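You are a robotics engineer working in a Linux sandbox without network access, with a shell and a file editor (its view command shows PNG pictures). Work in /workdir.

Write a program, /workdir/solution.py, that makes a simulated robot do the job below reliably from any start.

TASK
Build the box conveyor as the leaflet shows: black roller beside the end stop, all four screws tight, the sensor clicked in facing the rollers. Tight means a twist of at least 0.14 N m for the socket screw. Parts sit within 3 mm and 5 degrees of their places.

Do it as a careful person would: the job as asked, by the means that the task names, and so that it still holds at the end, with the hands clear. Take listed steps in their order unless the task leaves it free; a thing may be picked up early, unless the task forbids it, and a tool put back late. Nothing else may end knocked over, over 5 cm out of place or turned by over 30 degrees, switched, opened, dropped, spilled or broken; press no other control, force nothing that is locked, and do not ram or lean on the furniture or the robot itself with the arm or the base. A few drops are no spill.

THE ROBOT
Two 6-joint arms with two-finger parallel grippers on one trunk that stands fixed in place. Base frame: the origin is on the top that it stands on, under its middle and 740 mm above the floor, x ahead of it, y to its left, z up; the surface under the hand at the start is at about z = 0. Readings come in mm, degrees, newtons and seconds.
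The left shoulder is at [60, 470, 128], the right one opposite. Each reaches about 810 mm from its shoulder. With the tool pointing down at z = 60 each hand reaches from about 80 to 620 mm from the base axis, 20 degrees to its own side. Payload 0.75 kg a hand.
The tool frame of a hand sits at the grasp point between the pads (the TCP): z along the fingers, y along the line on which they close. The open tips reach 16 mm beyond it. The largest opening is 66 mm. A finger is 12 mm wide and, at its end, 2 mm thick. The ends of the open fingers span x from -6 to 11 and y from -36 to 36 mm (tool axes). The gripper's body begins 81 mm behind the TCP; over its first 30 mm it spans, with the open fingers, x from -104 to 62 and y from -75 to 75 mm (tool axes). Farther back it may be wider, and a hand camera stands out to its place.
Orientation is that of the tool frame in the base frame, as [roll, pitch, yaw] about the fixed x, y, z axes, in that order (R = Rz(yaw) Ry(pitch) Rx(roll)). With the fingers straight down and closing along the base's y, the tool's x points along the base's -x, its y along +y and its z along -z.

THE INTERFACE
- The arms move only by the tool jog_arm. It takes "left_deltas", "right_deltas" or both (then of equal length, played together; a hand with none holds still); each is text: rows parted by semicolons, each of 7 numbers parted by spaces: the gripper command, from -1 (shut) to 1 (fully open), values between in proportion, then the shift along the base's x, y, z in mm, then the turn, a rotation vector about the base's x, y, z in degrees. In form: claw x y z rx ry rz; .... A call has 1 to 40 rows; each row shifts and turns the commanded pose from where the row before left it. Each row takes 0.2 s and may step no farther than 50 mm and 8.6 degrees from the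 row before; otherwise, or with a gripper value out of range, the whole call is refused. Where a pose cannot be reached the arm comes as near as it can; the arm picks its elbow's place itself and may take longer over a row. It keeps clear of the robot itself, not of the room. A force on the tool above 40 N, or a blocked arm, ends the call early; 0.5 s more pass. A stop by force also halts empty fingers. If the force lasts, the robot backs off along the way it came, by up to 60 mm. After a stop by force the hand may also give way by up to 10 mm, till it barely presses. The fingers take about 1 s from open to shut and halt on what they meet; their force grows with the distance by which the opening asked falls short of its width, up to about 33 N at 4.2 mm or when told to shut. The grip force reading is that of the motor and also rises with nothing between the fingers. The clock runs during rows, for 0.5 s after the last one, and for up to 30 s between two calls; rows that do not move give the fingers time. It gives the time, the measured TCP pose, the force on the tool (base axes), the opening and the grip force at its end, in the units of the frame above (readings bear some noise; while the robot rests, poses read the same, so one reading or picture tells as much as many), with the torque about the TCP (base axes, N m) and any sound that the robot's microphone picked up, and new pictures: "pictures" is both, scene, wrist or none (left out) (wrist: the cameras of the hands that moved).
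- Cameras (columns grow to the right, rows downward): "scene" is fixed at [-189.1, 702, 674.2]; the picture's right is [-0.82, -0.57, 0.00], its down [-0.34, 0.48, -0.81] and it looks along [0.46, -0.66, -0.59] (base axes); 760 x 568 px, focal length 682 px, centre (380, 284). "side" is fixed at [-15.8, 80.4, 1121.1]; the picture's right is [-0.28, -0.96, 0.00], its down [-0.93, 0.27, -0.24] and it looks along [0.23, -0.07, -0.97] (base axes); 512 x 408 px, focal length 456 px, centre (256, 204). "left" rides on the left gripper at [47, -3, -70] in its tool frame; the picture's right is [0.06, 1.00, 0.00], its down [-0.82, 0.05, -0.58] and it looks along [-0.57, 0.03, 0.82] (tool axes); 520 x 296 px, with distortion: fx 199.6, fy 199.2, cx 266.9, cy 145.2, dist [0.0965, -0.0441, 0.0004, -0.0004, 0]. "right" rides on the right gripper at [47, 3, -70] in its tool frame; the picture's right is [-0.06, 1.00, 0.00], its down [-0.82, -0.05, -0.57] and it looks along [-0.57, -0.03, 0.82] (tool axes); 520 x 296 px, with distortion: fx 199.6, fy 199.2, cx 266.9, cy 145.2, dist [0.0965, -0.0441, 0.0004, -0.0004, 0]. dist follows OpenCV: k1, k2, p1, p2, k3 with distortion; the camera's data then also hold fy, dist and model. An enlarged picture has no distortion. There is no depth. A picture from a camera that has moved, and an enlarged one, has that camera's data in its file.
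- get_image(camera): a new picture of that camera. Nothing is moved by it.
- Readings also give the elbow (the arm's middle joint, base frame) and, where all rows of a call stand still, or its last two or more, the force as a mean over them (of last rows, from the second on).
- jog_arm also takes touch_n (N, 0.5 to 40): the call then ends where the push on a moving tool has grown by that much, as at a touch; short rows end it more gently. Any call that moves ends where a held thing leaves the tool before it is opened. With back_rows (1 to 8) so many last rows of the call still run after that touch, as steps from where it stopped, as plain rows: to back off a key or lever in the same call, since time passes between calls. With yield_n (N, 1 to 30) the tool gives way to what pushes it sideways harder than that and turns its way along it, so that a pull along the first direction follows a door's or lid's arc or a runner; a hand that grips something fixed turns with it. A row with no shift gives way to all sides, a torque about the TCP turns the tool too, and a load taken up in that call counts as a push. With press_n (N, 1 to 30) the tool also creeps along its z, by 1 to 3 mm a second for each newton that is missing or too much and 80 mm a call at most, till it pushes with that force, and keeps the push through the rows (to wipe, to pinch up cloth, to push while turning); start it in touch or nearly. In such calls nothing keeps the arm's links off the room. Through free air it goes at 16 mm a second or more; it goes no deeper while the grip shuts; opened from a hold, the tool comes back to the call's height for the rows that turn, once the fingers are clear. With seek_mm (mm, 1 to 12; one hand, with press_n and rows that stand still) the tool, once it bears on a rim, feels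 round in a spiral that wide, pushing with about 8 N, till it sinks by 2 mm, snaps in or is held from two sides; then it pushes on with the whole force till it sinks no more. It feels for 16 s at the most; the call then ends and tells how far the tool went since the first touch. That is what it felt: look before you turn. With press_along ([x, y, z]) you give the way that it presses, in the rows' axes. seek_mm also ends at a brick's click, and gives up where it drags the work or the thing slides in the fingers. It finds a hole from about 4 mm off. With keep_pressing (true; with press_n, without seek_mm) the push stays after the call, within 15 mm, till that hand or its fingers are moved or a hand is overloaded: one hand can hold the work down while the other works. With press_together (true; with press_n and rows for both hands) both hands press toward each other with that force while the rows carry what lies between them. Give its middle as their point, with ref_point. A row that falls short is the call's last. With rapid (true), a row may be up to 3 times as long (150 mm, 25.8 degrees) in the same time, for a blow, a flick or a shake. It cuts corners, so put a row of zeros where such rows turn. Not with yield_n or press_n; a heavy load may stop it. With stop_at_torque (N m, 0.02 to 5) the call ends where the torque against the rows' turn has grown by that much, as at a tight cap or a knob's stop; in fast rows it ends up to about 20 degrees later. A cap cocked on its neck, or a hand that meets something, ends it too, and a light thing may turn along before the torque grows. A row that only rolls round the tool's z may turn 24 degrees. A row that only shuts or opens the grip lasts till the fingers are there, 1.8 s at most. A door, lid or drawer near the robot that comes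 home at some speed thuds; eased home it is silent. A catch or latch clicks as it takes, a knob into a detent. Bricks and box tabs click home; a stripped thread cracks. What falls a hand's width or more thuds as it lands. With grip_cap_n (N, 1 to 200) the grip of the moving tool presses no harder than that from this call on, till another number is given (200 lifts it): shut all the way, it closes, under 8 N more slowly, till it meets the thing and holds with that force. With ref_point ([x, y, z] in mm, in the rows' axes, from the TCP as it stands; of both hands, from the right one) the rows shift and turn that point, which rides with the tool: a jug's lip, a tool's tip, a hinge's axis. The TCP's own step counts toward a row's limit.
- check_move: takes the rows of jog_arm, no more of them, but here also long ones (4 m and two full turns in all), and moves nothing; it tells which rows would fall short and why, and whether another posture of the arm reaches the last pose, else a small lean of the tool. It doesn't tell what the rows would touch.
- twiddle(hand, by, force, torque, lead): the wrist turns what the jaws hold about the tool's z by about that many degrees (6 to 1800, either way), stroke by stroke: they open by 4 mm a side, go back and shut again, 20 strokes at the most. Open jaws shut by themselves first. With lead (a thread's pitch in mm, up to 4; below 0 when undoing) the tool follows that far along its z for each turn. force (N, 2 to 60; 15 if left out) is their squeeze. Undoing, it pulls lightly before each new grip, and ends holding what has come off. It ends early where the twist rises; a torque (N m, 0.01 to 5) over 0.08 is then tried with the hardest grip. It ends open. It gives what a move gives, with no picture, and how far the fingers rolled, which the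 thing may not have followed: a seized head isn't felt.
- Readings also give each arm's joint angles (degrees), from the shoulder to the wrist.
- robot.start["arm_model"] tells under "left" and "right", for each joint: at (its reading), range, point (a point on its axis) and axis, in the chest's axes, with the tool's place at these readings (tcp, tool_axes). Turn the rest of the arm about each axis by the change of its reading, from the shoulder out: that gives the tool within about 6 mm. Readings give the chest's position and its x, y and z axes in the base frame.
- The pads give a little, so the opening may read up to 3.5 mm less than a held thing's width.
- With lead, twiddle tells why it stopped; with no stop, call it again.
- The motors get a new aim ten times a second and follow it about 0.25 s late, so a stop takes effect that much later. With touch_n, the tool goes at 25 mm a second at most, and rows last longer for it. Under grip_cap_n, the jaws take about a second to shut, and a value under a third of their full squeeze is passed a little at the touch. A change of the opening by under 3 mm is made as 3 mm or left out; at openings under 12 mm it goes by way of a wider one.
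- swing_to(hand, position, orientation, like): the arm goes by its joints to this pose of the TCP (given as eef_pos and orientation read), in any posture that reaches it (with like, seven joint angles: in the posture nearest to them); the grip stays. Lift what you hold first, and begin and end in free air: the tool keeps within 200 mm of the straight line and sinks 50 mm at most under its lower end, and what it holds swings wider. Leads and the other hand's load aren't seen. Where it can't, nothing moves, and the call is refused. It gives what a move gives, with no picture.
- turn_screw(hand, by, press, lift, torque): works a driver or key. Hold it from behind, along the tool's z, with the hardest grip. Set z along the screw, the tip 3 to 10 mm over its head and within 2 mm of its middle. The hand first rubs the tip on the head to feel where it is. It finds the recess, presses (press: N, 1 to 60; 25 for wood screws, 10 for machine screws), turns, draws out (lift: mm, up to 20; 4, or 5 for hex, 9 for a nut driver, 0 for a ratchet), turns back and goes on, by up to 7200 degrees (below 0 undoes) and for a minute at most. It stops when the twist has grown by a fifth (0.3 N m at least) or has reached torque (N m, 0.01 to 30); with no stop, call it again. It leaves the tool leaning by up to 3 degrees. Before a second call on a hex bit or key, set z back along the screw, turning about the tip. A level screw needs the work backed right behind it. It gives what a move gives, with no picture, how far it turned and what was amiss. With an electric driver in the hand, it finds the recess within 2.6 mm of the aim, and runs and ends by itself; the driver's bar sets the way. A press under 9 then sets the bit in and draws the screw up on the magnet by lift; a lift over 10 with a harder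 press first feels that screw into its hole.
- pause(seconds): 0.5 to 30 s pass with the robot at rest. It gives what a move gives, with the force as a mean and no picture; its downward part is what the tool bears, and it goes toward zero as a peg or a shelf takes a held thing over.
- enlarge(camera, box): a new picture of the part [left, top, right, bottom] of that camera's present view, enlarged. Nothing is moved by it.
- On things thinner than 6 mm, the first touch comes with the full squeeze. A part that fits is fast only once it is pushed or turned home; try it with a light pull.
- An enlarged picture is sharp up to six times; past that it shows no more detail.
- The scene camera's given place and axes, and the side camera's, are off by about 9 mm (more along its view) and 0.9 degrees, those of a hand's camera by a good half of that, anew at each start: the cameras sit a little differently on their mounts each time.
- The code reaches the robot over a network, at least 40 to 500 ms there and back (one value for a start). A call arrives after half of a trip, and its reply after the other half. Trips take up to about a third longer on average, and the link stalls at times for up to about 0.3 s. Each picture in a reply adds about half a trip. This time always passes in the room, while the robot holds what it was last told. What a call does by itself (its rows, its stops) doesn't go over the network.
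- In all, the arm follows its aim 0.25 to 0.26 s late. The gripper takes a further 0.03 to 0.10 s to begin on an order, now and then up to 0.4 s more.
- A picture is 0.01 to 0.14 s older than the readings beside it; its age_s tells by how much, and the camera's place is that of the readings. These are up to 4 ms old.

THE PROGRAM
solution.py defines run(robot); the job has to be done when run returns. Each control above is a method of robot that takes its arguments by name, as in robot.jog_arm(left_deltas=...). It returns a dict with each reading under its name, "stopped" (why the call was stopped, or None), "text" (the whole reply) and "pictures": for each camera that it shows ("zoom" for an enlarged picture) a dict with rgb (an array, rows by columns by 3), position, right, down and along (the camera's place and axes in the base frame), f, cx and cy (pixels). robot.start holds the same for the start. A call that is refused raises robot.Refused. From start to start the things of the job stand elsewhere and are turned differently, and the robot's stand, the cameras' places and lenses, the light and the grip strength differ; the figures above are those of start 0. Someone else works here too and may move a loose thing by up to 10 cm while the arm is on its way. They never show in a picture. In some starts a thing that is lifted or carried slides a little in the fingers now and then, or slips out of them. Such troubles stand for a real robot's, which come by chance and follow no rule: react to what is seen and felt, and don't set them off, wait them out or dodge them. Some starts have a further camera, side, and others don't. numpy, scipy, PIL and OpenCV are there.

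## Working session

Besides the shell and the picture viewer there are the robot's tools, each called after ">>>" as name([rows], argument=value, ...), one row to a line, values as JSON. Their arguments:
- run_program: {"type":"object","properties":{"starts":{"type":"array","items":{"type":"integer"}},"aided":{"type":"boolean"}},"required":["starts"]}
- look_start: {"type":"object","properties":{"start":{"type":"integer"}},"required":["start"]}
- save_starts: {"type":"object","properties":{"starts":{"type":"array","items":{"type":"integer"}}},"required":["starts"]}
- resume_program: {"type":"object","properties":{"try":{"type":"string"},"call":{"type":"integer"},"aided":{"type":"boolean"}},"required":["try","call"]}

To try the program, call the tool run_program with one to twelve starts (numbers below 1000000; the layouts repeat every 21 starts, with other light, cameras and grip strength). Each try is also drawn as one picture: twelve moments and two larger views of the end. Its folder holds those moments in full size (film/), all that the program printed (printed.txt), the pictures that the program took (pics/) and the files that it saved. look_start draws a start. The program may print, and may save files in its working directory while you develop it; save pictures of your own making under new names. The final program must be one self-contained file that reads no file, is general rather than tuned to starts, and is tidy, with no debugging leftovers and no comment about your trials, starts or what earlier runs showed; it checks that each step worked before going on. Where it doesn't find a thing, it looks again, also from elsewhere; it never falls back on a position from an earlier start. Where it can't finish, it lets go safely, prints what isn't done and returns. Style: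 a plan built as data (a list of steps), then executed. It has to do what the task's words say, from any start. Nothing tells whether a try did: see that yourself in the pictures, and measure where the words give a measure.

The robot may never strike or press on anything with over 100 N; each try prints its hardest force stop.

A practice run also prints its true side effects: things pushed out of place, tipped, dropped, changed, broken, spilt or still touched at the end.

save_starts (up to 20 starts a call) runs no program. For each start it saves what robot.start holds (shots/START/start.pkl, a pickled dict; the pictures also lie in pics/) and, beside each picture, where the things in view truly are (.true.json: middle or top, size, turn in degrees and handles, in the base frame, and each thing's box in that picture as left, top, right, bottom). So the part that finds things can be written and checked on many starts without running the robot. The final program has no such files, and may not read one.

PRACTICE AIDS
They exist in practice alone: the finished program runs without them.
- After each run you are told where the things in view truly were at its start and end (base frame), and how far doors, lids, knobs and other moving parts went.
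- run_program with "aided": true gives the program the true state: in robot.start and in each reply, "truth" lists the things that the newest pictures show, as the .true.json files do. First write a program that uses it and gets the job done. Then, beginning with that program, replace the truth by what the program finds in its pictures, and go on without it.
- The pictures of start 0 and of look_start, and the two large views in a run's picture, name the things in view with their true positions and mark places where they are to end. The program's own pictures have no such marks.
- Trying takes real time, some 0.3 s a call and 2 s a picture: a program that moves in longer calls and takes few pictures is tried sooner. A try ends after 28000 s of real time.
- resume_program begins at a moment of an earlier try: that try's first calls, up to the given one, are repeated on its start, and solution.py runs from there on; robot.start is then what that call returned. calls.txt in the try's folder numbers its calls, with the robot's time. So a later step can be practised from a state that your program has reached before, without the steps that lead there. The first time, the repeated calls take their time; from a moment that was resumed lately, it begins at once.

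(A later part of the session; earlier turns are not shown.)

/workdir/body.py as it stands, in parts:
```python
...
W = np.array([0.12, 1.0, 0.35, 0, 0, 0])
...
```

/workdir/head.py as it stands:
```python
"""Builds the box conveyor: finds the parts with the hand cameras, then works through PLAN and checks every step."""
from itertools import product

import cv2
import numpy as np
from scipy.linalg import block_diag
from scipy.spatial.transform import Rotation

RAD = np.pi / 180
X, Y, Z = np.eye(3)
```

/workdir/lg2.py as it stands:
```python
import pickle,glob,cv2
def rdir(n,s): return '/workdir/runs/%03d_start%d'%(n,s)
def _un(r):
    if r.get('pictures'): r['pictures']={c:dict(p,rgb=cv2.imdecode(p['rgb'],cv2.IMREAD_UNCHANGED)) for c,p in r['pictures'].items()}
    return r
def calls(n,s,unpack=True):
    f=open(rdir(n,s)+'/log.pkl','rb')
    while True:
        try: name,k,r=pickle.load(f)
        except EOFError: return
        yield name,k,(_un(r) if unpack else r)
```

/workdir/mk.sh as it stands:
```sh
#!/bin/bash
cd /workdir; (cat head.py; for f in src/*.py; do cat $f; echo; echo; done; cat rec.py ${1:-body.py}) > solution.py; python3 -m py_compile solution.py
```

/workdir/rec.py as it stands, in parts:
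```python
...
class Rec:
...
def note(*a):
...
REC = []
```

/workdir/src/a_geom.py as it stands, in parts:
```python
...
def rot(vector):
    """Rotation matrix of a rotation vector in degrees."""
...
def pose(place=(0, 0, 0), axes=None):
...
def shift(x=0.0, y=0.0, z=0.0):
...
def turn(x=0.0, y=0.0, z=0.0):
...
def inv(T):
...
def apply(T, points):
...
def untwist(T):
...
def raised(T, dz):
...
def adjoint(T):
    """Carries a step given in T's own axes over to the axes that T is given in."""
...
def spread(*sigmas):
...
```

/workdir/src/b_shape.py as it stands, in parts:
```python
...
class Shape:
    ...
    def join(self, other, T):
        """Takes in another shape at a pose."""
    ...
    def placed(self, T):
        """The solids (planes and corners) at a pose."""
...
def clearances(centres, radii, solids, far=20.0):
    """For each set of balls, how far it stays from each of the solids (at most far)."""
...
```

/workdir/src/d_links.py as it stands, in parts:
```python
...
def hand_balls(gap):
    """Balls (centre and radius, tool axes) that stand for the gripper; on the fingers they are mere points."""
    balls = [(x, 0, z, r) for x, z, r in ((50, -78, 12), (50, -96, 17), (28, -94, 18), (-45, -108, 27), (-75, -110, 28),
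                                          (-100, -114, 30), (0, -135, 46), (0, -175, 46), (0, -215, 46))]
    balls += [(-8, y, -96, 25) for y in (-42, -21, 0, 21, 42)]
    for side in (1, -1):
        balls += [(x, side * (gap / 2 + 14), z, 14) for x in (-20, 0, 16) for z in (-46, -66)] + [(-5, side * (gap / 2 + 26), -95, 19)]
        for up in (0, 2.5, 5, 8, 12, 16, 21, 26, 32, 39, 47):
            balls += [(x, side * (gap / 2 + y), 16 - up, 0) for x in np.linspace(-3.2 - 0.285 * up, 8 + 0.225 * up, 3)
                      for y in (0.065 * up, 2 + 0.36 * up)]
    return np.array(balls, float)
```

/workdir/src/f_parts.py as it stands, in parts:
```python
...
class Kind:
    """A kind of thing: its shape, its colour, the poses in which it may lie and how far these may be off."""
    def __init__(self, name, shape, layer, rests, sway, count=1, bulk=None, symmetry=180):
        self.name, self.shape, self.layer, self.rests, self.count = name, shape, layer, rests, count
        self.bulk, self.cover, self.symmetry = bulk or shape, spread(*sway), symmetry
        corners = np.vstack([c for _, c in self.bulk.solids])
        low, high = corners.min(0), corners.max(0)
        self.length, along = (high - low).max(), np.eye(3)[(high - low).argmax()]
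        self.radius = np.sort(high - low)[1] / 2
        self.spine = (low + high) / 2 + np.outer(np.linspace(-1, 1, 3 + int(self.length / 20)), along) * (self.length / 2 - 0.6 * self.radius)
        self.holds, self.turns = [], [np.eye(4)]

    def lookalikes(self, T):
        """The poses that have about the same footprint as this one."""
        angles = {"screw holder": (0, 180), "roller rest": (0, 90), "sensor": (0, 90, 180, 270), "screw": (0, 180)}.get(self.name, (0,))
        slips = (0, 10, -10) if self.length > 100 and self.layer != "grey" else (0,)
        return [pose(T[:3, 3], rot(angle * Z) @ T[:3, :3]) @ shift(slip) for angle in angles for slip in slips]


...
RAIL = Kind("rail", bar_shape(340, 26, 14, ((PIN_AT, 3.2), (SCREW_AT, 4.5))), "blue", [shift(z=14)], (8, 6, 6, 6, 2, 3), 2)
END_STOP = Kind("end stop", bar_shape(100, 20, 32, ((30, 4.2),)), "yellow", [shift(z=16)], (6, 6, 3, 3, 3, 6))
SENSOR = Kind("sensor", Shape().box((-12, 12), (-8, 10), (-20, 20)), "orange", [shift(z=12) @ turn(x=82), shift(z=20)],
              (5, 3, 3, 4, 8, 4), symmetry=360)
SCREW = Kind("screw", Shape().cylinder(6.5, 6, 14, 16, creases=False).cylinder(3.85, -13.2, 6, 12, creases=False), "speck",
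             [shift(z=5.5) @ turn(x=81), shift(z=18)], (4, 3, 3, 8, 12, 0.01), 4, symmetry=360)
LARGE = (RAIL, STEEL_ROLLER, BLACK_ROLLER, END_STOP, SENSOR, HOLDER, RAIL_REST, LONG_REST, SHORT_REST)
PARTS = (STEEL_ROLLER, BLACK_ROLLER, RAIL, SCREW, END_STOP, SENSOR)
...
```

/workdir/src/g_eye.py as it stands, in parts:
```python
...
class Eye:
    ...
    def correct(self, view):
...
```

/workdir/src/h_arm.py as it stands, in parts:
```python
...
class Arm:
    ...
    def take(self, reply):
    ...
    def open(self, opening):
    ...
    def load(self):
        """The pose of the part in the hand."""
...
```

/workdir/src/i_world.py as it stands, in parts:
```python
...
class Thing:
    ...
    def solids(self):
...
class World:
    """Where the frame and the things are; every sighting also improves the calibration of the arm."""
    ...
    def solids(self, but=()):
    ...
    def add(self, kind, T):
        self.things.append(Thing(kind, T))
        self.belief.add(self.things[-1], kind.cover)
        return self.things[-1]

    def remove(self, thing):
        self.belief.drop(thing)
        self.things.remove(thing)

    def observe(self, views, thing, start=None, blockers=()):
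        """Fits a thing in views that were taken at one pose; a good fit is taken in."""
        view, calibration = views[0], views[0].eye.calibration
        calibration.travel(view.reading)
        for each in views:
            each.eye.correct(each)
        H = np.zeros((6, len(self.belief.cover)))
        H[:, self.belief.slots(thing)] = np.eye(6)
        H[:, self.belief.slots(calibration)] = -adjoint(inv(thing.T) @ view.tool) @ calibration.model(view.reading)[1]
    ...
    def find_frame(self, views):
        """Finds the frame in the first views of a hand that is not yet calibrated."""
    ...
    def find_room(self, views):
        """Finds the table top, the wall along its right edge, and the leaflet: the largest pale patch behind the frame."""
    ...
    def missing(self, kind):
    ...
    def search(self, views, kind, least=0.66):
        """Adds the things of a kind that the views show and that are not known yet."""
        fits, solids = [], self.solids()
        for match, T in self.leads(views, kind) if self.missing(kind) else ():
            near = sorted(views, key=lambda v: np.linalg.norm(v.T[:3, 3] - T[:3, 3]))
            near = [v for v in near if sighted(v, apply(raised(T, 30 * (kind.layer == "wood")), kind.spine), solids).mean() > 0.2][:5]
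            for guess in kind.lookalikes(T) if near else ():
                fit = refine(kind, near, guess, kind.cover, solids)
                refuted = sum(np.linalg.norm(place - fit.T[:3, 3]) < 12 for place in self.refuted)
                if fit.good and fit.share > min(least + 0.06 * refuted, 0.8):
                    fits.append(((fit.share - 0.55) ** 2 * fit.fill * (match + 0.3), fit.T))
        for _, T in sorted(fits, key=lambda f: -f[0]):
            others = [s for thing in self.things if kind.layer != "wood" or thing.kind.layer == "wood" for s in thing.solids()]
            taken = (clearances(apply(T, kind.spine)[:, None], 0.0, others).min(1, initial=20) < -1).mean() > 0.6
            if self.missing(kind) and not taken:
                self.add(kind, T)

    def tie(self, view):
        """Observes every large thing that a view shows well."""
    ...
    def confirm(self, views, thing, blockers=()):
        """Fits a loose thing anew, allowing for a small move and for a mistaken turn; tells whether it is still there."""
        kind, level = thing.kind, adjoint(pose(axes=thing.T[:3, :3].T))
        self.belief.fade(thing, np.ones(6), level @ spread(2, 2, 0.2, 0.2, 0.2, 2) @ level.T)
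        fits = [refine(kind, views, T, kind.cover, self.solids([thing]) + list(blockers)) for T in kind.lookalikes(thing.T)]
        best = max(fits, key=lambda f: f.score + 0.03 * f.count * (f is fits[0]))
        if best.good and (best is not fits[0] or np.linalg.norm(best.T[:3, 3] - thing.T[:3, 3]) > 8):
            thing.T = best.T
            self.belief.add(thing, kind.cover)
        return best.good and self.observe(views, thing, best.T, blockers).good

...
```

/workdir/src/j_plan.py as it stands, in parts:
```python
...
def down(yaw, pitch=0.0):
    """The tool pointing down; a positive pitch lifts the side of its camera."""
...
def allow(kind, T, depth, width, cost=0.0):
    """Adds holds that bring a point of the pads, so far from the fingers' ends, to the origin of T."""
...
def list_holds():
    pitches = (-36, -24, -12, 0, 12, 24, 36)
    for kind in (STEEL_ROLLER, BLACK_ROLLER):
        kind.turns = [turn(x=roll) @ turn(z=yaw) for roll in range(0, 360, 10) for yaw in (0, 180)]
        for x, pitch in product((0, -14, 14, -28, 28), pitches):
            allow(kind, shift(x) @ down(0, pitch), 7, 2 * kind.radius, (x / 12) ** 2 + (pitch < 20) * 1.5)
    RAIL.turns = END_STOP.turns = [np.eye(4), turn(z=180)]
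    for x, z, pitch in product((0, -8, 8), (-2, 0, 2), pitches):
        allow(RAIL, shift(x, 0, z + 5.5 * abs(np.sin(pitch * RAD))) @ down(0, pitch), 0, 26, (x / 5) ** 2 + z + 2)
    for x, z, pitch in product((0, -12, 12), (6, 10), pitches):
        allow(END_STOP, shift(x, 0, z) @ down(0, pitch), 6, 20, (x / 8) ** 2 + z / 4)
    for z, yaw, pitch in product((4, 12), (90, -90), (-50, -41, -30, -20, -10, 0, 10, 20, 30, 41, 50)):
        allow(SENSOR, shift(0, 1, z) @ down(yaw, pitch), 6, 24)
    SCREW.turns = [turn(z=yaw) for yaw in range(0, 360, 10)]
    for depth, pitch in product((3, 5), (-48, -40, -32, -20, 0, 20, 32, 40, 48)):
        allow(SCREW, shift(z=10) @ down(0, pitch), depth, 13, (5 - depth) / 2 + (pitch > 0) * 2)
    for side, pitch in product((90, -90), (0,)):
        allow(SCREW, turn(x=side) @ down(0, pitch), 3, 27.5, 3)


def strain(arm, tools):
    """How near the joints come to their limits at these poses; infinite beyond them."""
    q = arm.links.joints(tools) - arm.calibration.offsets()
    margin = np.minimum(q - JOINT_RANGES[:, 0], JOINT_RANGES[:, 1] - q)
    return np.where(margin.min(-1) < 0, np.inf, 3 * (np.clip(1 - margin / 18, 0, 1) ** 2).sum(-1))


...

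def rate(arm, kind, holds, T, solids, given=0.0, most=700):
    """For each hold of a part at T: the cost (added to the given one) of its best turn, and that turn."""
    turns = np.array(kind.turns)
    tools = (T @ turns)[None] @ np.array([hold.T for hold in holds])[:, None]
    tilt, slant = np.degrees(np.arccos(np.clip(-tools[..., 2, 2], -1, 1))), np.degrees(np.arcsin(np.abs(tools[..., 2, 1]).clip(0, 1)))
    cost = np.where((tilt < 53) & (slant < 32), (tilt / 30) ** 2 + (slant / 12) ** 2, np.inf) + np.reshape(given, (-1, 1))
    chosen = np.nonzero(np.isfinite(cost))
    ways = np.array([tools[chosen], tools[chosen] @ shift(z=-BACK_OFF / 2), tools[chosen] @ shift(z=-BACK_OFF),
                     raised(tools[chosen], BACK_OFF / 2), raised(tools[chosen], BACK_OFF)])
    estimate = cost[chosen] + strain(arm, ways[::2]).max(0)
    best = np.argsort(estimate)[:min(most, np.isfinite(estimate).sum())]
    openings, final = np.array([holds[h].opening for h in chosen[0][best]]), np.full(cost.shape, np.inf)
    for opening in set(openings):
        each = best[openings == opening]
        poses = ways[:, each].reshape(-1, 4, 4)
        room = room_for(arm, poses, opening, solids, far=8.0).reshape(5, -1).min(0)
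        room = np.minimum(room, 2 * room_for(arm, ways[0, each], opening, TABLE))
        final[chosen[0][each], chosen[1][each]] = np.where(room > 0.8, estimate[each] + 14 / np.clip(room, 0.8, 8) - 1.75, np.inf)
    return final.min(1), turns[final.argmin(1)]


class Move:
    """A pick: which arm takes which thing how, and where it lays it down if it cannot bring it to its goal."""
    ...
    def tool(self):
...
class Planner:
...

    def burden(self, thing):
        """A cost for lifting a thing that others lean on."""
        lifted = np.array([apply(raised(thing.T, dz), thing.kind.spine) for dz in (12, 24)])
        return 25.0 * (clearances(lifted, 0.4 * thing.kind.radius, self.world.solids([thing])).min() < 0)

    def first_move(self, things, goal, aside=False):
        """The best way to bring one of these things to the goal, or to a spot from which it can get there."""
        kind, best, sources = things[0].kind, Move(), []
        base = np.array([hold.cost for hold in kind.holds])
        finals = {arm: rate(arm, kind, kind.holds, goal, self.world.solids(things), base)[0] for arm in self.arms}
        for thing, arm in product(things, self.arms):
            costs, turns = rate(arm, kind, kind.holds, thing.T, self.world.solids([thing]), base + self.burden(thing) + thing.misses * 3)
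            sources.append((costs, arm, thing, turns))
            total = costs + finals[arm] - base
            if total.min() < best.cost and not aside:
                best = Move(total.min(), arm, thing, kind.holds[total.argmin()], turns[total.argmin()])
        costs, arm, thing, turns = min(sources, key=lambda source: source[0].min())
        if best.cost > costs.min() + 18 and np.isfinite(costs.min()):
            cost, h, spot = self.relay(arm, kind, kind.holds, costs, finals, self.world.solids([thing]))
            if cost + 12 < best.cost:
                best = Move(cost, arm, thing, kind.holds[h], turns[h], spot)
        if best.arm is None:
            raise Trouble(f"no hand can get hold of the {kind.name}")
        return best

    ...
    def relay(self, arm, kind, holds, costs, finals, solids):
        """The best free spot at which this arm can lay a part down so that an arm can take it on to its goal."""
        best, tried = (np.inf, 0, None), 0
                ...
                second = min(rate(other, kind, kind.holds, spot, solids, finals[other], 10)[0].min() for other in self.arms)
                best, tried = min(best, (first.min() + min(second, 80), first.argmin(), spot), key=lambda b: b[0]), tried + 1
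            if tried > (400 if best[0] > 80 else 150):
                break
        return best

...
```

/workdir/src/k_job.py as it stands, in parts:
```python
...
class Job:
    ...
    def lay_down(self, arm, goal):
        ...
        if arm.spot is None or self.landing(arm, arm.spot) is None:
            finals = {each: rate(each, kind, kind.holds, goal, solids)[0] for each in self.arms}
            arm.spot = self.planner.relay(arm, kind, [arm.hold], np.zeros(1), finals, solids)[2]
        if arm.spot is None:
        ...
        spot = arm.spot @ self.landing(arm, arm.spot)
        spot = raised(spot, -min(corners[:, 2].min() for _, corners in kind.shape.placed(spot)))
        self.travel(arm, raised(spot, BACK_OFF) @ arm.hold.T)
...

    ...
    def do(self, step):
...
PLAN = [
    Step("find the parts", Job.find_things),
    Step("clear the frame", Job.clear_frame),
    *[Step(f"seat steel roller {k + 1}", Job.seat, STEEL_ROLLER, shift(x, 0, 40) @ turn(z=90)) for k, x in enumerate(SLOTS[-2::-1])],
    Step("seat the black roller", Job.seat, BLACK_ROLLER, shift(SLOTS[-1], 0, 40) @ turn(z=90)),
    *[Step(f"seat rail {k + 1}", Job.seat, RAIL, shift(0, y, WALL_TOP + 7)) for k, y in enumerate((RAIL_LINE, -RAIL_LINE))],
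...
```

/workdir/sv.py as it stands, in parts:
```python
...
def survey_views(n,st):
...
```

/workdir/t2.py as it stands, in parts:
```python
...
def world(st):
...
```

```bash
cd /workdir && sed -i 's/t.T,\[\])/t.T,TABLE)/' t3.py && python3 t3.py 0 3 4 9 13
```

```text
-- 0
steel roller [177. 199.  23.] [ 0. 10.] [0. 3.] 25.0 [('roller rest', np.float64(-0.5))]
steel roller [122. 276.  23.] [ 0. inf] [ 0. inf] 25.0 [('roller rest', np.float64(-0.8))]
screw [ 242. -272.    5.] [inf inf] [inf  4.] 0.0 []
-- 3
rail [428. -18.  13.] [inf inf] [1. 1.] 0.0 []
steel roller [199. 302.  19.] [ 0. inf] [ 0. inf] 25.0 [('roller rest', np.float64(-5.4))]
steel roller [207. 205.  20.] [ 1. inf] [ 0. 12.] 25.0 [('roller rest', np.float64(-1.7))]
steel roller [509. 292.  17.] [ 0. inf] [ 0. inf] 25.0 [('roller rest', np.float64(-2.5))]
screw [ 228. -342.   14.] [inf  1.] [inf  0.] 25.0 [('screw holder', np.float64(-0.8))]
screw [ 226. -380.   14.] [inf  3.] [inf  0.] 25.0 [('screw holder', np.float64(-0.7))]
screw [ 419. -262.    2.] [inf inf] [inf inf] 0.0 []
screw [ 363. -252.    2.] [inf inf] [inf inf] 0.0 []
-- 4
steel roller [283. 232.  20.] [ 0. inf] [ 0. inf] 25.0 [('roller rest', np.float64(-1.3))]
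steel roller [280. 279.  21.] [ 0. inf] [ 0. inf] 25.0 [('roller rest', np.float64(-1.1))]
steel roller [307. 151.  -1.] [inf inf] [inf inf] 25.0 [('frame', np.float64(-6.4))]
screw [ 320. -377.   15.] [inf  1.] [inf  0.] 25.0 [('screw holder', np.float64(-1.1))]
screw [ 314. -415.   16.] [inf  3.] [inf  0.] 25.0 [('screw holder', np.float64(-0.9))]
-- 9
rail [337.   9.  15.] [inf inf] [0. 0.] 0.0 []
steel roller [258. 233.  20.] [ 0. inf] [ 0. inf] 25.0 [('roller rest', np.float64(-0.7))]
steel roller [533. 339.  16.] [ 2. inf] [ 0. inf] 25.0 [('roller rest', np.float64(-2.1))]
sensor [ 577. -336.   12.] [inf inf] [inf inf] 0.0 []
screw [ 156. -152.    3.] [inf inf] [14. 14.] 0.0 []
screw [ 219. -376.    5.] [inf inf] [inf 15.] 0.0 []
-- 13
rail [431.  49.  17.] [inf inf] [5. 5.] 0.0 []
steel roller [274. 285.  18.] [ 0. inf] [ 0. inf] 25.0 [('roller rest', np.float64(-4.4))]
steel roller [459. 385.  18.] [ 0. inf] [ 0. inf] 25.0 [('roller rest', np.float64(-1.7))]
steel roller [273. 336.  22.] [ 0. inf] [ 0. inf] 25.0 [('roller rest', np.float64(-1.7))]
steel roller [300. 204.   5.] [inf inf] [inf inf] 25.0 [('frame', np.float64(-9.6))]
black roller [441. 289.  18.] [ 0. inf] [ 0. inf] 25.0 [('roller rest', np.float64(-1.3))]
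screw [ 206. -314.   15.] [inf  1.] [inf  0.] 25.0 [('screw holder', np.float64(-1.5))]
screw [ 203. -352.   15.] [inf  4.] [inf  0.] 25.0 [('screw holder', np.float64(-1.5))]
screw [ 302. -130.    9.] [inf inf] [2. 1.] 0.0 []
screw [ 183. -122.    4.] [inf 18.] [inf inf] 0.0 []
```

```bash
cd /workdir && python3 - <<'E'
p='src/j_plan.py'; s=open(p).read()
a=s.index('    RAIL.turns = END_STOP'); b=s.index('def strain')
s=s[:a]+'''    for kind in (RAIL, END_STOP):
        kind.turns = [np.eye(4), turn(z=180)]
        kind.skews = [turn(x=roll) @ T for roll in (-17, -10, 10, 17) for T in kind.turns]
    for x, z, pitch in product((0, -8, 8, -18, 18, -30, 30), (-2, 0, 2), pitches):
        allow(RAIL, shift(x, 0, z + 5.5 * abs(np.sin(pitch * RAD))) @ down(0, pitch), 0, 26, (x / 5) ** 2 + z + 2)
    for x, z, pitch in product((0, -12, 12, -28, 28), (6, 10), pitches):
        allow(END_STOP, shift(x, 0, z) @ down(0, pitch), 6, 20, (x / 8) ** 2 + z / 4)
    for z, yaw, pitch in product((0, 6, 12), (90, -90), range(-120, 121, 10)):
        allow(SENSOR, shift(0, 1, z) @ down(yaw, pitch), 6, 24)
    SCREW.turns = [turn(z=yaw) for yaw in range(0, 360, 10)]
    for depth, pitch in product((3, 5), (-110, -95, -81, -65, -48, -40, -32, -20, 0, 20, 32, 40, 48, 65, 81, 95, 110)):
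        allow(SCREW, shift(z=10) @ down(0, pitch), depth, 13, (5 - depth) / 2 + (pitch > 0) * 2)
    for lean, yaw, depth in product((81, 90), (0, 180), (2.5, 4)):
        allow(SCREW, turn(x=-lean) @ down(yaw), depth, 27.5, 3)


'''+s[b:]
s=s.replace('''given=0.0, most=700):
    """For each hold of a part at T: the cost (added to the given one) of its best turn, and that turn."""
    turns = np.array(kind.turns)
''','''given=0.0, most=900, picking=False):
    """For each hold of a part at T: the cost (added to the given one) of its best turn, and that turn."""
    turns = np.array(kind.turns + kind.skews * picking)
''')
s=s.replace("+ np.reshape(given, (-1, 1))\n","+ np.reshape(given, (-1, 1))\n    cost[:, len(kind.turns):] += 6\n")
s=s.replace("base + self.burden(thing) + thing.misses * 3)","base + self.burden(thing), picking=True)")
a=s.index('    def burden'); b=s.index('    def first_move')
s=s[:a]+'''    def burden(self, thing):
        """A cost for taking a thing that other parts lean on, or that the fingers have missed before."""
        lifted = np.array([apply(raised(thing.T, dz), thing.kind.spine) for dz in (12, 24)])
        others = [s for other in self.world.things if other is not thing and other.kind in PARTS for s in other.solids()]
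        return 25.0 * (clearances(lifted, 0.4 * thing.kind.radius, others).min(initial=1) < 0) + 3 * thing.misses

'''+s[b:]
open(p,'w').write(s)

p='src/f_parts.py'; s=open(p).read()
s=s.replace("self.holds, self.turns = [], [np.eye(4)]","self.holds, self.turns, self.skews = [], [np.eye(4)], []")
s=s.replace('''    def lookalikes(self, T):''','''    def lowest(self, T):
        return min(corners[:, 2].min() for _, corners in self.shape.placed(T))

    def flat(self, T):
        """The nearest pose in which it lies flat on the table."""
        options = []
        for rest, turned in product(self.rests, self.turns):
            axis = np.cross((T @ turned)[:3, :3] @ rest[2, :3], Z)
            if (T @ turned)[2, :3] @ rest[2, :3] > 0:
                options.append((np.linalg.norm(axis), pose(T[:3, 3], rot(axis / RAD) @ T[:3, :3])))
        level = min(options, key=lambda option: option[0], default=(0, T))[1]
        return raised(level, -self.lowest(level))

    def lookalikes(self, T):''')
open(p,'w').write(s)

p='src/d_links.py'; s=open(p).read()
s=s.replace('''        balls += [(x, side * (gap / 2 + 14), z, 14) for x in (-20, 0, 16) for z in (-46, -66)] + [(-5, side * (gap / 2 + 26), -95, 19)]
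''','''        balls += [(x, side * (gap / 2 + y), z, 0) for x in (-27, -13, 1, 15, 29) for y in (3.5, 25) for z in (-46, -62, -78)]
        balls += [(-5, side * (gap / 2 + 26), -95, 19)]
''')
open(p,'w').write(s)

p='src/i_world.py'; s=open(p).read()
s=s.replace('''        self.things.append(Thing(kind, T))
        self.belief.add(self.things[-1], kind.cover)
        return self.things[-1]
''','''        self.things.append(Thing(kind, T))
        self.put(self.things[-1], T)
        return self.things[-1]

    def put(self, thing, T):
        """Starts anew on a thing's pose. A part that nothing else can be bearing lies flat on the table."""
        kind, cover = thing.kind, thing.kind.cover
        if kind in PARTS:
            flat, axes = kind.flat(T), adjoint(pose(axes=T[:3, :3].T))
            points = apply(flat, kind.spine)
            under = np.vstack([points * (1, 1, 0) + z * Z for z in (2, 5)])
            if np.abs(points - apply(T, kind.spine)).max() < 5.5 and clearances(under[None], 0.0, self.solids([thing])).min() > 2:
                T, cover = flat, axes @ spread(5, 5, 0.5, 0.7, 0.7, 6) @ axes.T
        thing.T = raised(T, max(-kind.lowest(T), 0)) if kind in PARTS else T
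        self.belief.add(thing, cover)
''')
s=s.replace('''            thing.T = best.T
            self.belief.add(thing, kind.cover)
''','''            self.put(thing, best.T)
''')
s=s.replace("if fit.good and fit.share > min(","if fit.good and kind.lowest(fit.T) > -8 and fit.share > min(")
open(p,'w').write(s)
p='src/k_job.py'; s=open(p).read()
s=s.replace("raised(spot, -min(corners[:, 2].min() for _, corners in kind.shape.placed(spot)))","raised(spot, -kind.lowest(spot))")
open(p,'w').write(s)
E
echo '

list_holds()' >> src/j_plan.py; sed -i '/^list_holds()/d' t2.py
cat > su.py <<'E'
from sv import *
NAME={'brake roller':'black roller','guide rail':'rail','socket screw':'screw','box sensor':'sensor'}
def detect(st,n=11):
    B,arms,V,truth=survey_views(n,st); W=World(B,arms)
    for a in arms:
        vs=[v for v in V if v.eye is a.eye]
        assert W.find_frame([vs[2],vs[0],vs[4]])
        for k in (4,3,0,1,5,7,8,9,6): W.observe([vs[k]],W.frame)
    W.find_room([v.eye.correct(v) for v in V])
    for kind in LARGE: W.search(V,kind)
    for v in V: W.tie(v)
    for kind in LARGE+(SCREW,): W.search([v.eye.correct(v) for v in V],kind)
    return W,arms,V,truth
if __name__=='__main__':
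  import sys
  for st in map(int,sys.argv[1:]):
    t0=time.time(); W,arms,V,truth=detect(st); print('--',st,'%.1fs'%(time.time()-t0),'missing',[k.name for k in LARGE+(SCREW,) if W.missing(k)],end=' ')
    for t in W.things:
        if t.kind not in PARTS: continue
        d=min([t.T[:3,3]-x['centre'] for x in truth if NAME.get(x['name'],x['name'])==t.kind.name]+[np.full(3,999)],key=np.linalg.norm)
        print('%s %.0f/%.0f'%(t.kind.name[:3],np.hypot(*d[:2]),d[2]),end=' ')
    print()
    pickle.dump(([(t.kind.name,t.kind.length,t.T) for t in W.things],W.room,W.top,[a.calibration.x for a in arms]),open('w%d.pkl'%st,'wb'))
E
(python3 su.py 0 3 4 5 > o1.txt &  python3 su.py 9 10 12 13 > o2.txt; wait); cat o1.txt o2.txt; (python3 t2.py 0 3 4 5 > o1.txt 2>&1 &  python3 t2.py 9 10 12 13 > o2.txt 2>&1; wait); cat o1.txt o2.txt
```

```text
-- 0 35.1s missing [] rai 5/-3 rai 3/1 ste 3/2 ste 7/1 ste 10/3 ste 4/1 ste 6/-0 ste 4/2 bla 7/2 end 4/0 sen 4/-0 scr 3/-1 scr 2/-1 scr 1/1 scr 3/1 
-- 3 31.7s missing [] rai 5/-2 rai 7/-1 ste 1/-1 ste 4/1 ste 5/-3 ste 5/-0 ste 6/-2 ste 6/-4 bla 6/-1 end 8/-0 sen 7/0 scr 9/-3 scr 7/-3 scr 7/1 scr 6/1 
-- 4 32.6s missing [] rai 3/-1 rai 4/-2 ste 3/-3 ste 2/1 ste 3/-1 ste 2/-1 ste 3/-1 ste 1/-1 bla 3/-2 end 3/-0 sen 4/0 scr 4/-3 scr 4/-4 scr 3/1 scr 3/-2 
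-- 5 33.1s missing [] rai 2/-1 rai 3/0 ste 5/-2 ste 2/-2 ste 6/-3 ste 6/-1 ste 3/-4 ste 3/-3 bla 4/-0 end 3/-0 sen 3/-0 scr 5/-4 scr 6/-4 scr 3/1 scr 3/1 
-- 9 34.8s missing [] rai 7/-0 rai 10/-3 ste 11/-0 ste 7/-2 ste 18/0 ste 13/-0 ste 7/-2 ste 17/-9 bla 6/-0 end 6/-0 sen 6/-0 scr 5/-1 scr 5/1 scr 5/-3 scr 5/1 
-- 10 33.4s missing [] rai 1/-2 rai 0/-0 ste 1/-0 ste 1/0 ste 1/-2 ste 1/1 ste 2/-1 ste 1/-0 bla 1/-0 end 1/0 sen 2/-0 scr 1/-3 scr 1/-1 scr 2/-3 scr 1/1 
-- 12 33.1s missing [] rai 2/-0 rai 2/-2 ste 1/-1 ste 2/-1 ste 1/-0 ste 1/-1 ste 1/-2 bla 2/-2 end 2/-0 sen 3/-0 ste 1/-3 scr 3/-2 scr 3/-2 scr 4/-3 scr 3/1 
-- 13 34.3s missing [] rai 8/-2 rai 9/-6 ste 9/-8 ste 14/-1 ste 11/-1 ste 10/-8 ste 11/-2 bla 10/-6 end 7/-0 sen 9/-0 ste 14/-2 scr 3/-4 scr 3/-4 scr 5/-1 scr 5/1 
/workdir/t2.py:14: RuntimeWarning: invalid value encountered in arccos
  T=m.tool(); return '%s%s %.0f t%.0f%s'%(m.arm.side[0].upper(),'' if m.spot is None else '>(%d,%d)'%tuple(m.spot[:2,3]),m.cost,np.degrees(np.arccos(-T[2,2])),'n' if m.hold.opening-m.hold.width<10 else '')
-- 0 [252.14 -62.14] clear R>(90,-315) 5 t2; ste R 8 t37; ste L 4 t24; ste L 2 t24; ste L 1 t23; ste L 2 t0; ste L 2 t21; bla L>(108,-86) 5 t12 R 3 t0; rai R 5 t12; rai R 7 t23; scr R 2 t5; scr R 7 t22; scr L 11 t41; scr FAIL; end R 2 t0; sen R>(397,-277) 4 t42 R 0 t0; 22s
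-- 3 [297.75 -17.73] ste L 5 t24; ste L 2 t19; ste L 2 t24; ste L 2 t1; ste L 2 t2; ste L 2 t4; bla L>(146,22) 5 tnan R 3 t0; rai R 8 t36; rai L 14 t15; scr R 3 t5; scr R 9 t33; scr R 9 t26; scr R 9 t33; end R 2 t12; sen R>(444,-331) 6 t42 R 0 t10; 21s
-- 4 [305.22 -13.39] ste L 5 t24; ste L 2 t22; ste L 2 t25; ste L 1 t20; ste L 2 t1; ste L 3 t0; bla L>(129,20) 5 t0 R 3 t0; rai L 5 t25; rai R 5 t24; scr R 2 t3; scr R 10 t31; scr R 12 t33; scr R>(101,-294) 17 t13 R 8 t41; end R 2 t0; sen R>(164,-305) 4 t42 R 0 t10; 23s
-- 5 [300.6 -17. ] ste L 5 t24; ste L 3 t24; ste L 2 t0; ste L 2 t2; ste L 3 t23; ste L 3 t3; bla L>(141,54) 6 t22 R 3 t0; rai R 8 t36; rai R 8 t37; scr R 2 t7; scr R 9 t26; scr R 9 t33; scr R>(443,-227) 10 tnan R 8 t41; end R 2 tnan; sen R>(334,-422) 4 t42 R 0 t10; 24s
/workdir/t2.py:14: RuntimeWarning: invalid value encountered in arccos
  T=m.tool(); return '%s%s %.0f t%.0f%s'%(m.arm.side[0].upper(),'' if m.spot is None else '>(%d,%d)'%tuple(m.spot[:2,3]),m.cost,np.degrees(np.arccos(-T[2,2])),'n' if m.hold.opening-m.hold.width<10 else '')
-- 9 [308.59 -16.02] clear R>(93,-112) 14 t16n; ste L 5 t24; ste L 3 t10; ste L 3 t11; ste L 2 t0; ste L 3 t0; ste L 4 t10; bla L>(135,90) 6 t1 R 4 t12; rai L 5 t24; rai R 5 t24; scr R 2 t2; scr R 7 t27; scr R>(144,-160) 8 tnan R 8 t41; scr R>(179,-307) 10 t10 R 8 t41; end R 2 t0; sen R>(122,-255) 80 t8 R>(394,-397) 80 t2 R>(463,-358) 4 t32 34s
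-- 10 [302.16  35.06] ste L 2 t24; ste L 2 t23; ste L 1 t24; ste L 2 t1; ste L 2 t1; ste L 3 t24; bla L 11 t12n; rai L 6 t24; rai L 12 t24; scr R 1 t8; scr R 11 t43; scr R 2 t3; scr R 26 t50n; end R 2 t0; sen R>(291,-330) 80 t2 R>(119,102) 6 t52 L 1 t20; 19s
-- 12 [303.3  -16.19] ste L 5 t24; ste L 3 t23; ste L 2 t24; ste L 2 t2; ste L 2 t1; ste L 2 t1; bla L>(105,-102) 5 t12 R 3 t0; rai L 5 t24; rai L 6 t25; scr R 2 t4; scr R 8 t27; scr R 7 t30; scr R 9 t33; end R 2 t0; sen R>(426,-369) 5 t42 R 0 t10; 19s
-- 13 [298.04  40.38] no hand can get hold of the screw
ste L 2 t24; ste L 2 t22; ste L 2 t1; ste L 2 t20; ste L 5 t0; ste L 12 tnan; bla L 11 t3n; rai L 5 t14; rai L 9 t22; scr R 2 t4; scr R 13 t42; scr R 14 t34n; scr FAIL; end R 3 t24; sen R>(96,-84) 5 t42 L 1 t20; 21s
```

```bash
cd /workdir && python3 - <<'E'
p='src/j_plan.py'; s=open(p).read()
a=s.index('def rate('); b=s.index('    chosen = np.nonzero')
s=s[:a]+'''def leaning(tools):
    """A cost for how far the tool leans, and for how far its fingers stand at different heights."""
    tilt, slant = np.degrees(np.arccos(np.clip(-tools[..., 2, 2], -1, 1))), np.degrees(np.arcsin(np.abs(tools[..., 2, 1]).clip(0, 1)))
    return np.where((tilt < 53) & (slant < 32), (tilt / 30) ** 2 + (slant / 12) ** 2, np.inf)


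def rate(arm, kind, holds, T, solids, given=0.0, most=900, picking=False):
    """For each hold of a part at T: the cost (added to the given one) of its best turn, and that turn."""
    turns = np.array(kind.turns + kind.skews * picking)
    tools = (T @ turns)[None] @ np.array([hold.T for hold in holds])[:, None]
    cost = leaning(tools) + np.reshape(given, (-1, 1))
    cost[:, len(kind.turns):] += 6
'''+s[b:]
a=s.index('    def first_move'); b=s.index('        for thing, arm in product(things')
s=s[:a]+'''    def finals(self, kind, goal, solids):
        """For each arm, the cost of each hold at the goal; one that would merely set the part upright counts as a long detour."""
        base = np.array([hold.cost for hold in kind.holds])
        detour = base + 50 + 3 * leaning(goal @ np.array([hold.T for hold in kind.holds]))
        return {arm: np.minimum(rate(arm, kind, kind.holds, goal, solids, base)[0], detour) for arm in self.arms}

    def first_move(self, things, goal, aside=False):
        """The best way to bring one of these things to the goal, or to a spot from which it can get there."""
        kind, best, sources = things[0].kind, Move(), []
        base, finals = np.array([hold.cost for hold in kind.holds]), self.finals(kind, goal, self.world.solids(things))
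'''+s[b:]
s=s.replace("total = costs + finals[arm] - base","total = costs + np.where(finals[arm] - base < 50, finals[arm] - base, np.inf)")
s=s.replace("min(second, 80)","min(second, 100)").replace("400 if best[0] > 80","400 if best[0] > 50")
open(p,'w').write(s)
p='src/k_job.py'; s=open(p).read()
s=s.replace('''            finals = {each: rate(each, kind, kind.holds, goal, solids)[0] for each in self.arms}
''','''            finals = self.planner.finals(kind, goal, solids)
''')
open(p,'w').write(s)
E
cat > body.py <<'E'
import io, os
RESUME = None
STOP = 99
def _ids():
    return {k: v for k, v in globals().items() if isinstance(v, Kind) or (isinstance(v, type) and v.__module__ == Kind.__module__)}
def save_state(job, k, name):
    ids = {id(v): n for n, v in _ids().items()}; ids[id(job.robot)] = 'robot'
    class P(pickle.Pickler):
        def persistent_id(s, o): return ids.get(id(o))
    with open(name, 'wb') as f: P(f).dump((k, job))
def load_state(name, robot):
    ids = dict(_ids(), robot=robot)
    class U(pickle.Unpickler):
        def persistent_load(s, n): return ids[n]
    return U(open(name, 'rb')).load()
CUR = {}
def spy(cls, name, after):
    f = getattr(cls, name)
    def g(self, *a, **k):
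        r = f(self, *a, **k); after(self, r, *a, **k); return r
    setattr(cls, name, g)
def fmt(v, d=1): return ' '.join('%.*f' % (d, x) for x in v)
def where(arm):
    job, step = CUR['job'], CUR['step']
    if arm.part and step.kind is arm.part:
        S = job.world.frame.T @ step.seat; L = arm.load()
        if np.linalg.norm(L[:3, 3] - S[:3, 3]) < 70:
            e = apply(inv(job.world.frame.T), apply(L, arm.part.spine[[0, -1]])); h = apply(step.seat, arm.part.spine[[0, -1]])
            d = min((e - h, e[::-1] - h), key=np.linalg.norm)
            return 'seat ' + fmt(d.mean(0)) + ' ends ' + fmt((d[1] - d[0]) / 2)
    return 'tool ' + fmt(arm.tool[:3, 3])
def instrument():
    spy(Arm, 'command', lambda a, r, *x, **k: note('   move', a.side[0], where(a), 'gap %.1f' % a.gap, 'F', fmt(r[a.side + '_ft_force'], 0), r.get('sound') or ''))
    spy(Arm, 'open', lambda a, r, o: note('   open', a.side[0], o, 'gap %.1f' % a.gap))
    spy(Job, 'measure', lambda j, r, a, *f: note('  measure', r, where(a), 'hold', fmt(untwist(inv(a.hold.T))), 'fits', *CUR['fits'][-2:]))
    spy(World, 'confirm', lambda w, r, v, t, *x: note('  confirm', r, t.kind.name, fmt(t.T[:3, 3]), 'fits', *CUR['fits'][-3:]))
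    spy(World, 'search', lambda w, r, v, k, *x: k in PARTS and note('  search', k.name, len(v), [fmt(t.T[:3, 3], 0) for t in w.of(k)]))
    spy(Planner, 'first_move', lambda p, m, *x, **k: note(' plan', m.arm.side, m.thing.kind.name, fmt(m.thing.T[:3, 3]), 'cost %.0f' % m.cost, 'tilt %.0f' % np.degrees(np.arccos(-m.tool()[2, 2] * .99999)),
        'hold', fmt(untwist(inv(m.hold.T)), 0), 'open', m.hold.opening, 'spot', m.spot is not None and fmt(m.spot[:3, 3], 0)))
    f0 = refine; CUR['fits'] = []
    def refine2(kind, *a, **k):
        f = f0(kind, *a, **k); CUR['fits'] = CUR['fits'][-5:] + ['%s:%.2f/%d/%.1f' % (kind.name[:3], f.share, f.count, f.fill)]; return f
    globals()['refine'] = refine2
    globals()['print'] = lambda *a: note('!!', *a)
def run(robot):
    robot = Rec(robot); REC.append(robot); instrument(); first = 0
    if RESUME:
        first, job = load_state(RESUME, robot)
        for a in job.arms: a.take(robot.start)
    else: job = Job(robot)
    CUR['job'] = job; out = []
    try:
        for k, step in enumerate(PLAN):
            if k < first: continue
            if k >= STOP: break
            CUR['step'] = step; note('STEP', k, step.name); t0 = robot.t
            if k: save_state(job, k, 'state%02d_%d.pkl' % (k, robot.n))
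            ok = job.do(step); out.append('%d%s' % (robot.t - t0, '' if ok else 'FAIL'))
            if not ok: break
        else: k += 1
        save_state(job, k, 'state%02d_%d_end.pkl' % (k, robot.n))
    except Exception:
        note(traceback.format_exc()); out.append('EXC')
    import builtins; builtins.print(*out)
E
sed -i 's/^STOP = 99/STOP = 4/' body.py; ./mk.sh body.py
```

```text
(no output)
```

>>> run_program(starts=[5], aided=true)

```text
start 5: the program crashed; ended at 0 s after 0 calls; force stops 0; side effects: none; picture: runs/014_start5/film.png
truly, at the start (base frame, mm): steel roller middle [367.0, 495.0, 14.0], turned 81.0 degrees; steel roller middle [253.0, 324.0, 22.0], turned -93.0 degrees; steel roller middle [250.0, 277.0, 22.0], turned -93.0 degrees; steel roller middle [248.0, 229.0, 22.0], turned -93.0 degrees; steel roller middle [430.0, 294.0, 22.0], turned -102.0 degrees; steel roller middle [420.0, 247.0, 22.0], turned -102.0 degrees; brake roller middle [410.0, 200.0, 22.0], turned -102.0 degrees; guide rail middle [458.0, -49.0, 19.0], turned -88.0 degrees; guide rail middle [518.0, -46.0, 19.0], turned -88.0 degrees; end stop middle [294.0, -313.0, 16.0], turned -87.0 degrees; socket screw middle [168.0, -176.0, 18.0], turned -86.0 degrees; socket screw middle [171.0, -213.0, 18.0], turned -86.0 degrees; socket screw middle [282.0, -408.0, 5.0], turned 151.0 degrees; socket screw middle [276.0, -505.0, 5.0], turned 2.0 degrees; box sensor middle [382.0, -375.0, 11.0], turned 96.0 degrees; roller rest middle [420.0, 247.0, 14.0], turned -102.0 degrees
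truly, at the end (base frame, mm): steel roller middle [367.0, 495.0, 14.0], turned 81.0 degrees; steel roller middle [253.0, 324.0, 22.0], turned -93.0 degrees; steel roller middle [250.0, 277.0, 22.0], turned -93.0 degrees; steel roller middle [248.0, 229.0, 22.0], turned -93.0 degrees; steel roller middle [430.0, 294.0, 22.0], turned -102.0 degrees; steel roller middle [420.0, 247.0, 22.0], turned -102.0 degrees; brake roller middle [410.0, 200.0, 22.0], turned -102.0 degrees; guide rail middle [458.0, -49.0, 19.0], turned -88.0 degrees; guide rail middle [518.0, -46.0, 19.0], turned -88.0 degrees; end stop middle [294.0, -313.0, 16.0], turned -87.0 degrees; socket screw middle [168.0, -176.0, 18.0], turned -86.0 degrees; socket screw middle [171.0, -213.0, 18.0], turned -86.0 degrees; socket screw middle [282.0, -408.0, 5.0], turned 151.0 degrees; socket screw middle [276.0, -505.0, 5.0], turned 2.0 degrees; box sensor middle [382.0, -375.0, 11.0], turned 96.0 degrees; roller rest middle [420.0, 247.0, 14.0], turned -102.0 degrees
Traceback (most recent call last):
  File "solution.py", line 1707, in run
    CUR['step'] = step; note('STEP', k, step.name); t0 = robot.t
                        ~~~~^^^^^^^^^^^^^^^^^^^^^^
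  File "solution.py", line 1650, in note
    print('%d %.0fs' % (REC[0].n, REC[0].t), *['%.2f' % v if isinstance(v, float) else v for v in a], file=_N[0], flush=True)
    ~~~~~^^^^^^^^^^^^^^^^^^^^^^^^^^^^^^^^^^^^^^^^^^^^^^^^^^^^^^^^^^^^^^^^^^^^^^^^^^^^^^^^^^^^^^^^^^^^^^^^^^^^^^^^^^^^^^^^^^^^
TypeError: instrument.<locals>.<lambda>() got an unexpected keyword argument 'file'

During handling of the above exception, another exception occurred:

Traceback (most recent call last):
  File "solution.py", line 1714, in run
    note(traceback.format_exc()); out.append('EXC')
    ~~~~^^^^^^^^^^^^^^^^^^^^^^^^
  File "solution.py", line 1650, in note
    print('%d %.0fs' % (REC[0].n, REC[0].t), *['%.2f' % v if isinstance(v, float) else v for v in a], file=_N[0], flush=True)
    ~~~~~^^^^^^^^^^^^^^^^^^^^^^^^^^^^^^^^^^^^^^^^^^^^^^^^^^^^^^^^^^^^^^^^^^^^^^^^^^^^^^^^^^^^^^^^^^^^^^^^^^^^^^^^^^^^^^^^^^^^
TypeError: instrument.<locals>.<lambda>() got an unexpected keyword argument 'file'
```

```bash
cd /workdir && sed -i "s/^    print('%d %.0fs'/    __import__('builtins').print('%d %.0fs'/" rec.py && ./mk.sh body.py; wc -l src/*.py; cat > dry.py <<'E'
# dry run against the logged survey of another run, to catch plain errors
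import runpy,os,sys
from lg2 import calls
class Refused(Exception): pass
class R:
    Refused=Refused
    def __init__(s,n,st): s.it=calls(n,st); s.start=next(s.it)[2]
    def __getattr__(s,name):
        def f(**k):
            nm,kk,r=next(s.it)
            assert nm==name,(nm,name)
            if 'refused' in r: raise Refused(r['refused'])
            return r
        return f
if __name__=='__main__':
    os.makedirs('/tmp/dry',exist_ok=True); os.chdir('/tmp/dry')
    runpy.run_path(sys.argv[3] if len(sys.argv)>3 else '/workdir/solution.py')['run'](R(int(sys.argv[1]),int(sys.argv[2])))
E
python3 dry.py 11 5; tail -5 /tmp/dry/notes.txt
```

```text
   80 src/a_geom.py
  122 src/b_shape.py
  208 src/c_view.py
   67 src/d_links.py
   90 src/e_belief.py
  159 src/f_parts.py
   98 src/g_eye.py
  100 src/h_arm.py
  181 src/i_world.py
  178 src/j_plan.py
  306 src/k_job.py
 1589 total
EXC
  File "/workdir/dry.py", line 11, in f
    assert nm==name,(nm,name)
           ^^^^^^^^
AssertionError: ('enlarge', 'jog_arm')
```

>>> run_program(starts=[5], aided=true)

```text
start 5: the program ran to its end; ended at 991 s after 466 calls; force stops 0; side effects: conveyor roller is still touched; picture: runs/015_start5/film.png
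truly, at the start (base frame, mm): steel roller middle [367.0, 495.0, 14.0], turned 81.0 degrees; steel roller middle [253.0, 324.0, 22.0], turned -93.0 degrees; steel roller middle [250.0, 277.0, 22.0], turned -93.0 degrees; steel roller middle [248.0, 229.0, 22.0], turned -93.0 degrees; steel roller middle [430.0, 294.0, 22.0], turned -102.0 degrees; steel roller middle [420.0, 247.0, 22.0], turned -102.0 degrees; brake roller middle [410.0, 200.0, 22.0], turned -102.0 degrees; guide rail middle [458.0, -49.0, 19.0], turned -88.0 degrees; guide rail middle [518.0, -46.0, 19.0], turned -88.0 degrees; end stop middle [294.0, -313.0, 16.0], turned -87.0 degrees; socket screw middle [168.0, -176.0, 18.0], turned -86.0 degrees; socket screw middle [171.0, -213.0, 18.0], turned -86.0 degrees; socket screw middle [282.0, -408.0, 5.0], turned 151.0 degrees; socket screw middle [276.0, -505.0, 5.0], turned 2.0 degrees; box sensor middle [382.0, -375.0, 11.0], turned 96.0 degrees; roller rest middle [420.0, 247.0, 14.0], turned -102.0 degrees
truly, at the end (base frame, mm): steel roller middle [367.0, 495.0, 14.0], turned 81.0 degrees; steel roller middle [253.0, 324.0, 22.0], turned -93.0 degrees; steel roller middle [250.0, 277.0, 22.0], turned -93.0 degrees; steel roller middle [248.0, 229.0, 22.0], turned -93.0 degrees; steel roller middle [301.0, -114.0, 82.0], turned -90.0 degrees; steel roller middle [420.0, 248.0, 22.0], turned -102.0 degrees; brake roller middle [410.0, 201.0, 22.0], turned -102.0 degrees; guide rail middle [458.0, -49.0, 19.0], turned -88.0 degrees; guide rail middle [518.0, -46.0, 19.0], turned -88.0 degrees; end stop middle [294.0, -313.0, 16.0], turned -87.0 degrees; socket screw middle [168.0, -176.0, 18.0], turned -86.0 degrees; socket screw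 middle [171.0, -213.0, 18.0], turned -86.0 degrees; socket screw middle [282.0, -408.0, 5.0], turned 151.0 degrees; socket screw middle [276.0, -505.0, 5.0], turned 2.0 degrees; box sensor middle [382.0, -375.0, 11.0], turned 96.0 degrees; screw holder middle [174.0, -254.0, 21.0], turned -86.0 degrees
93 0 897FAIL
```

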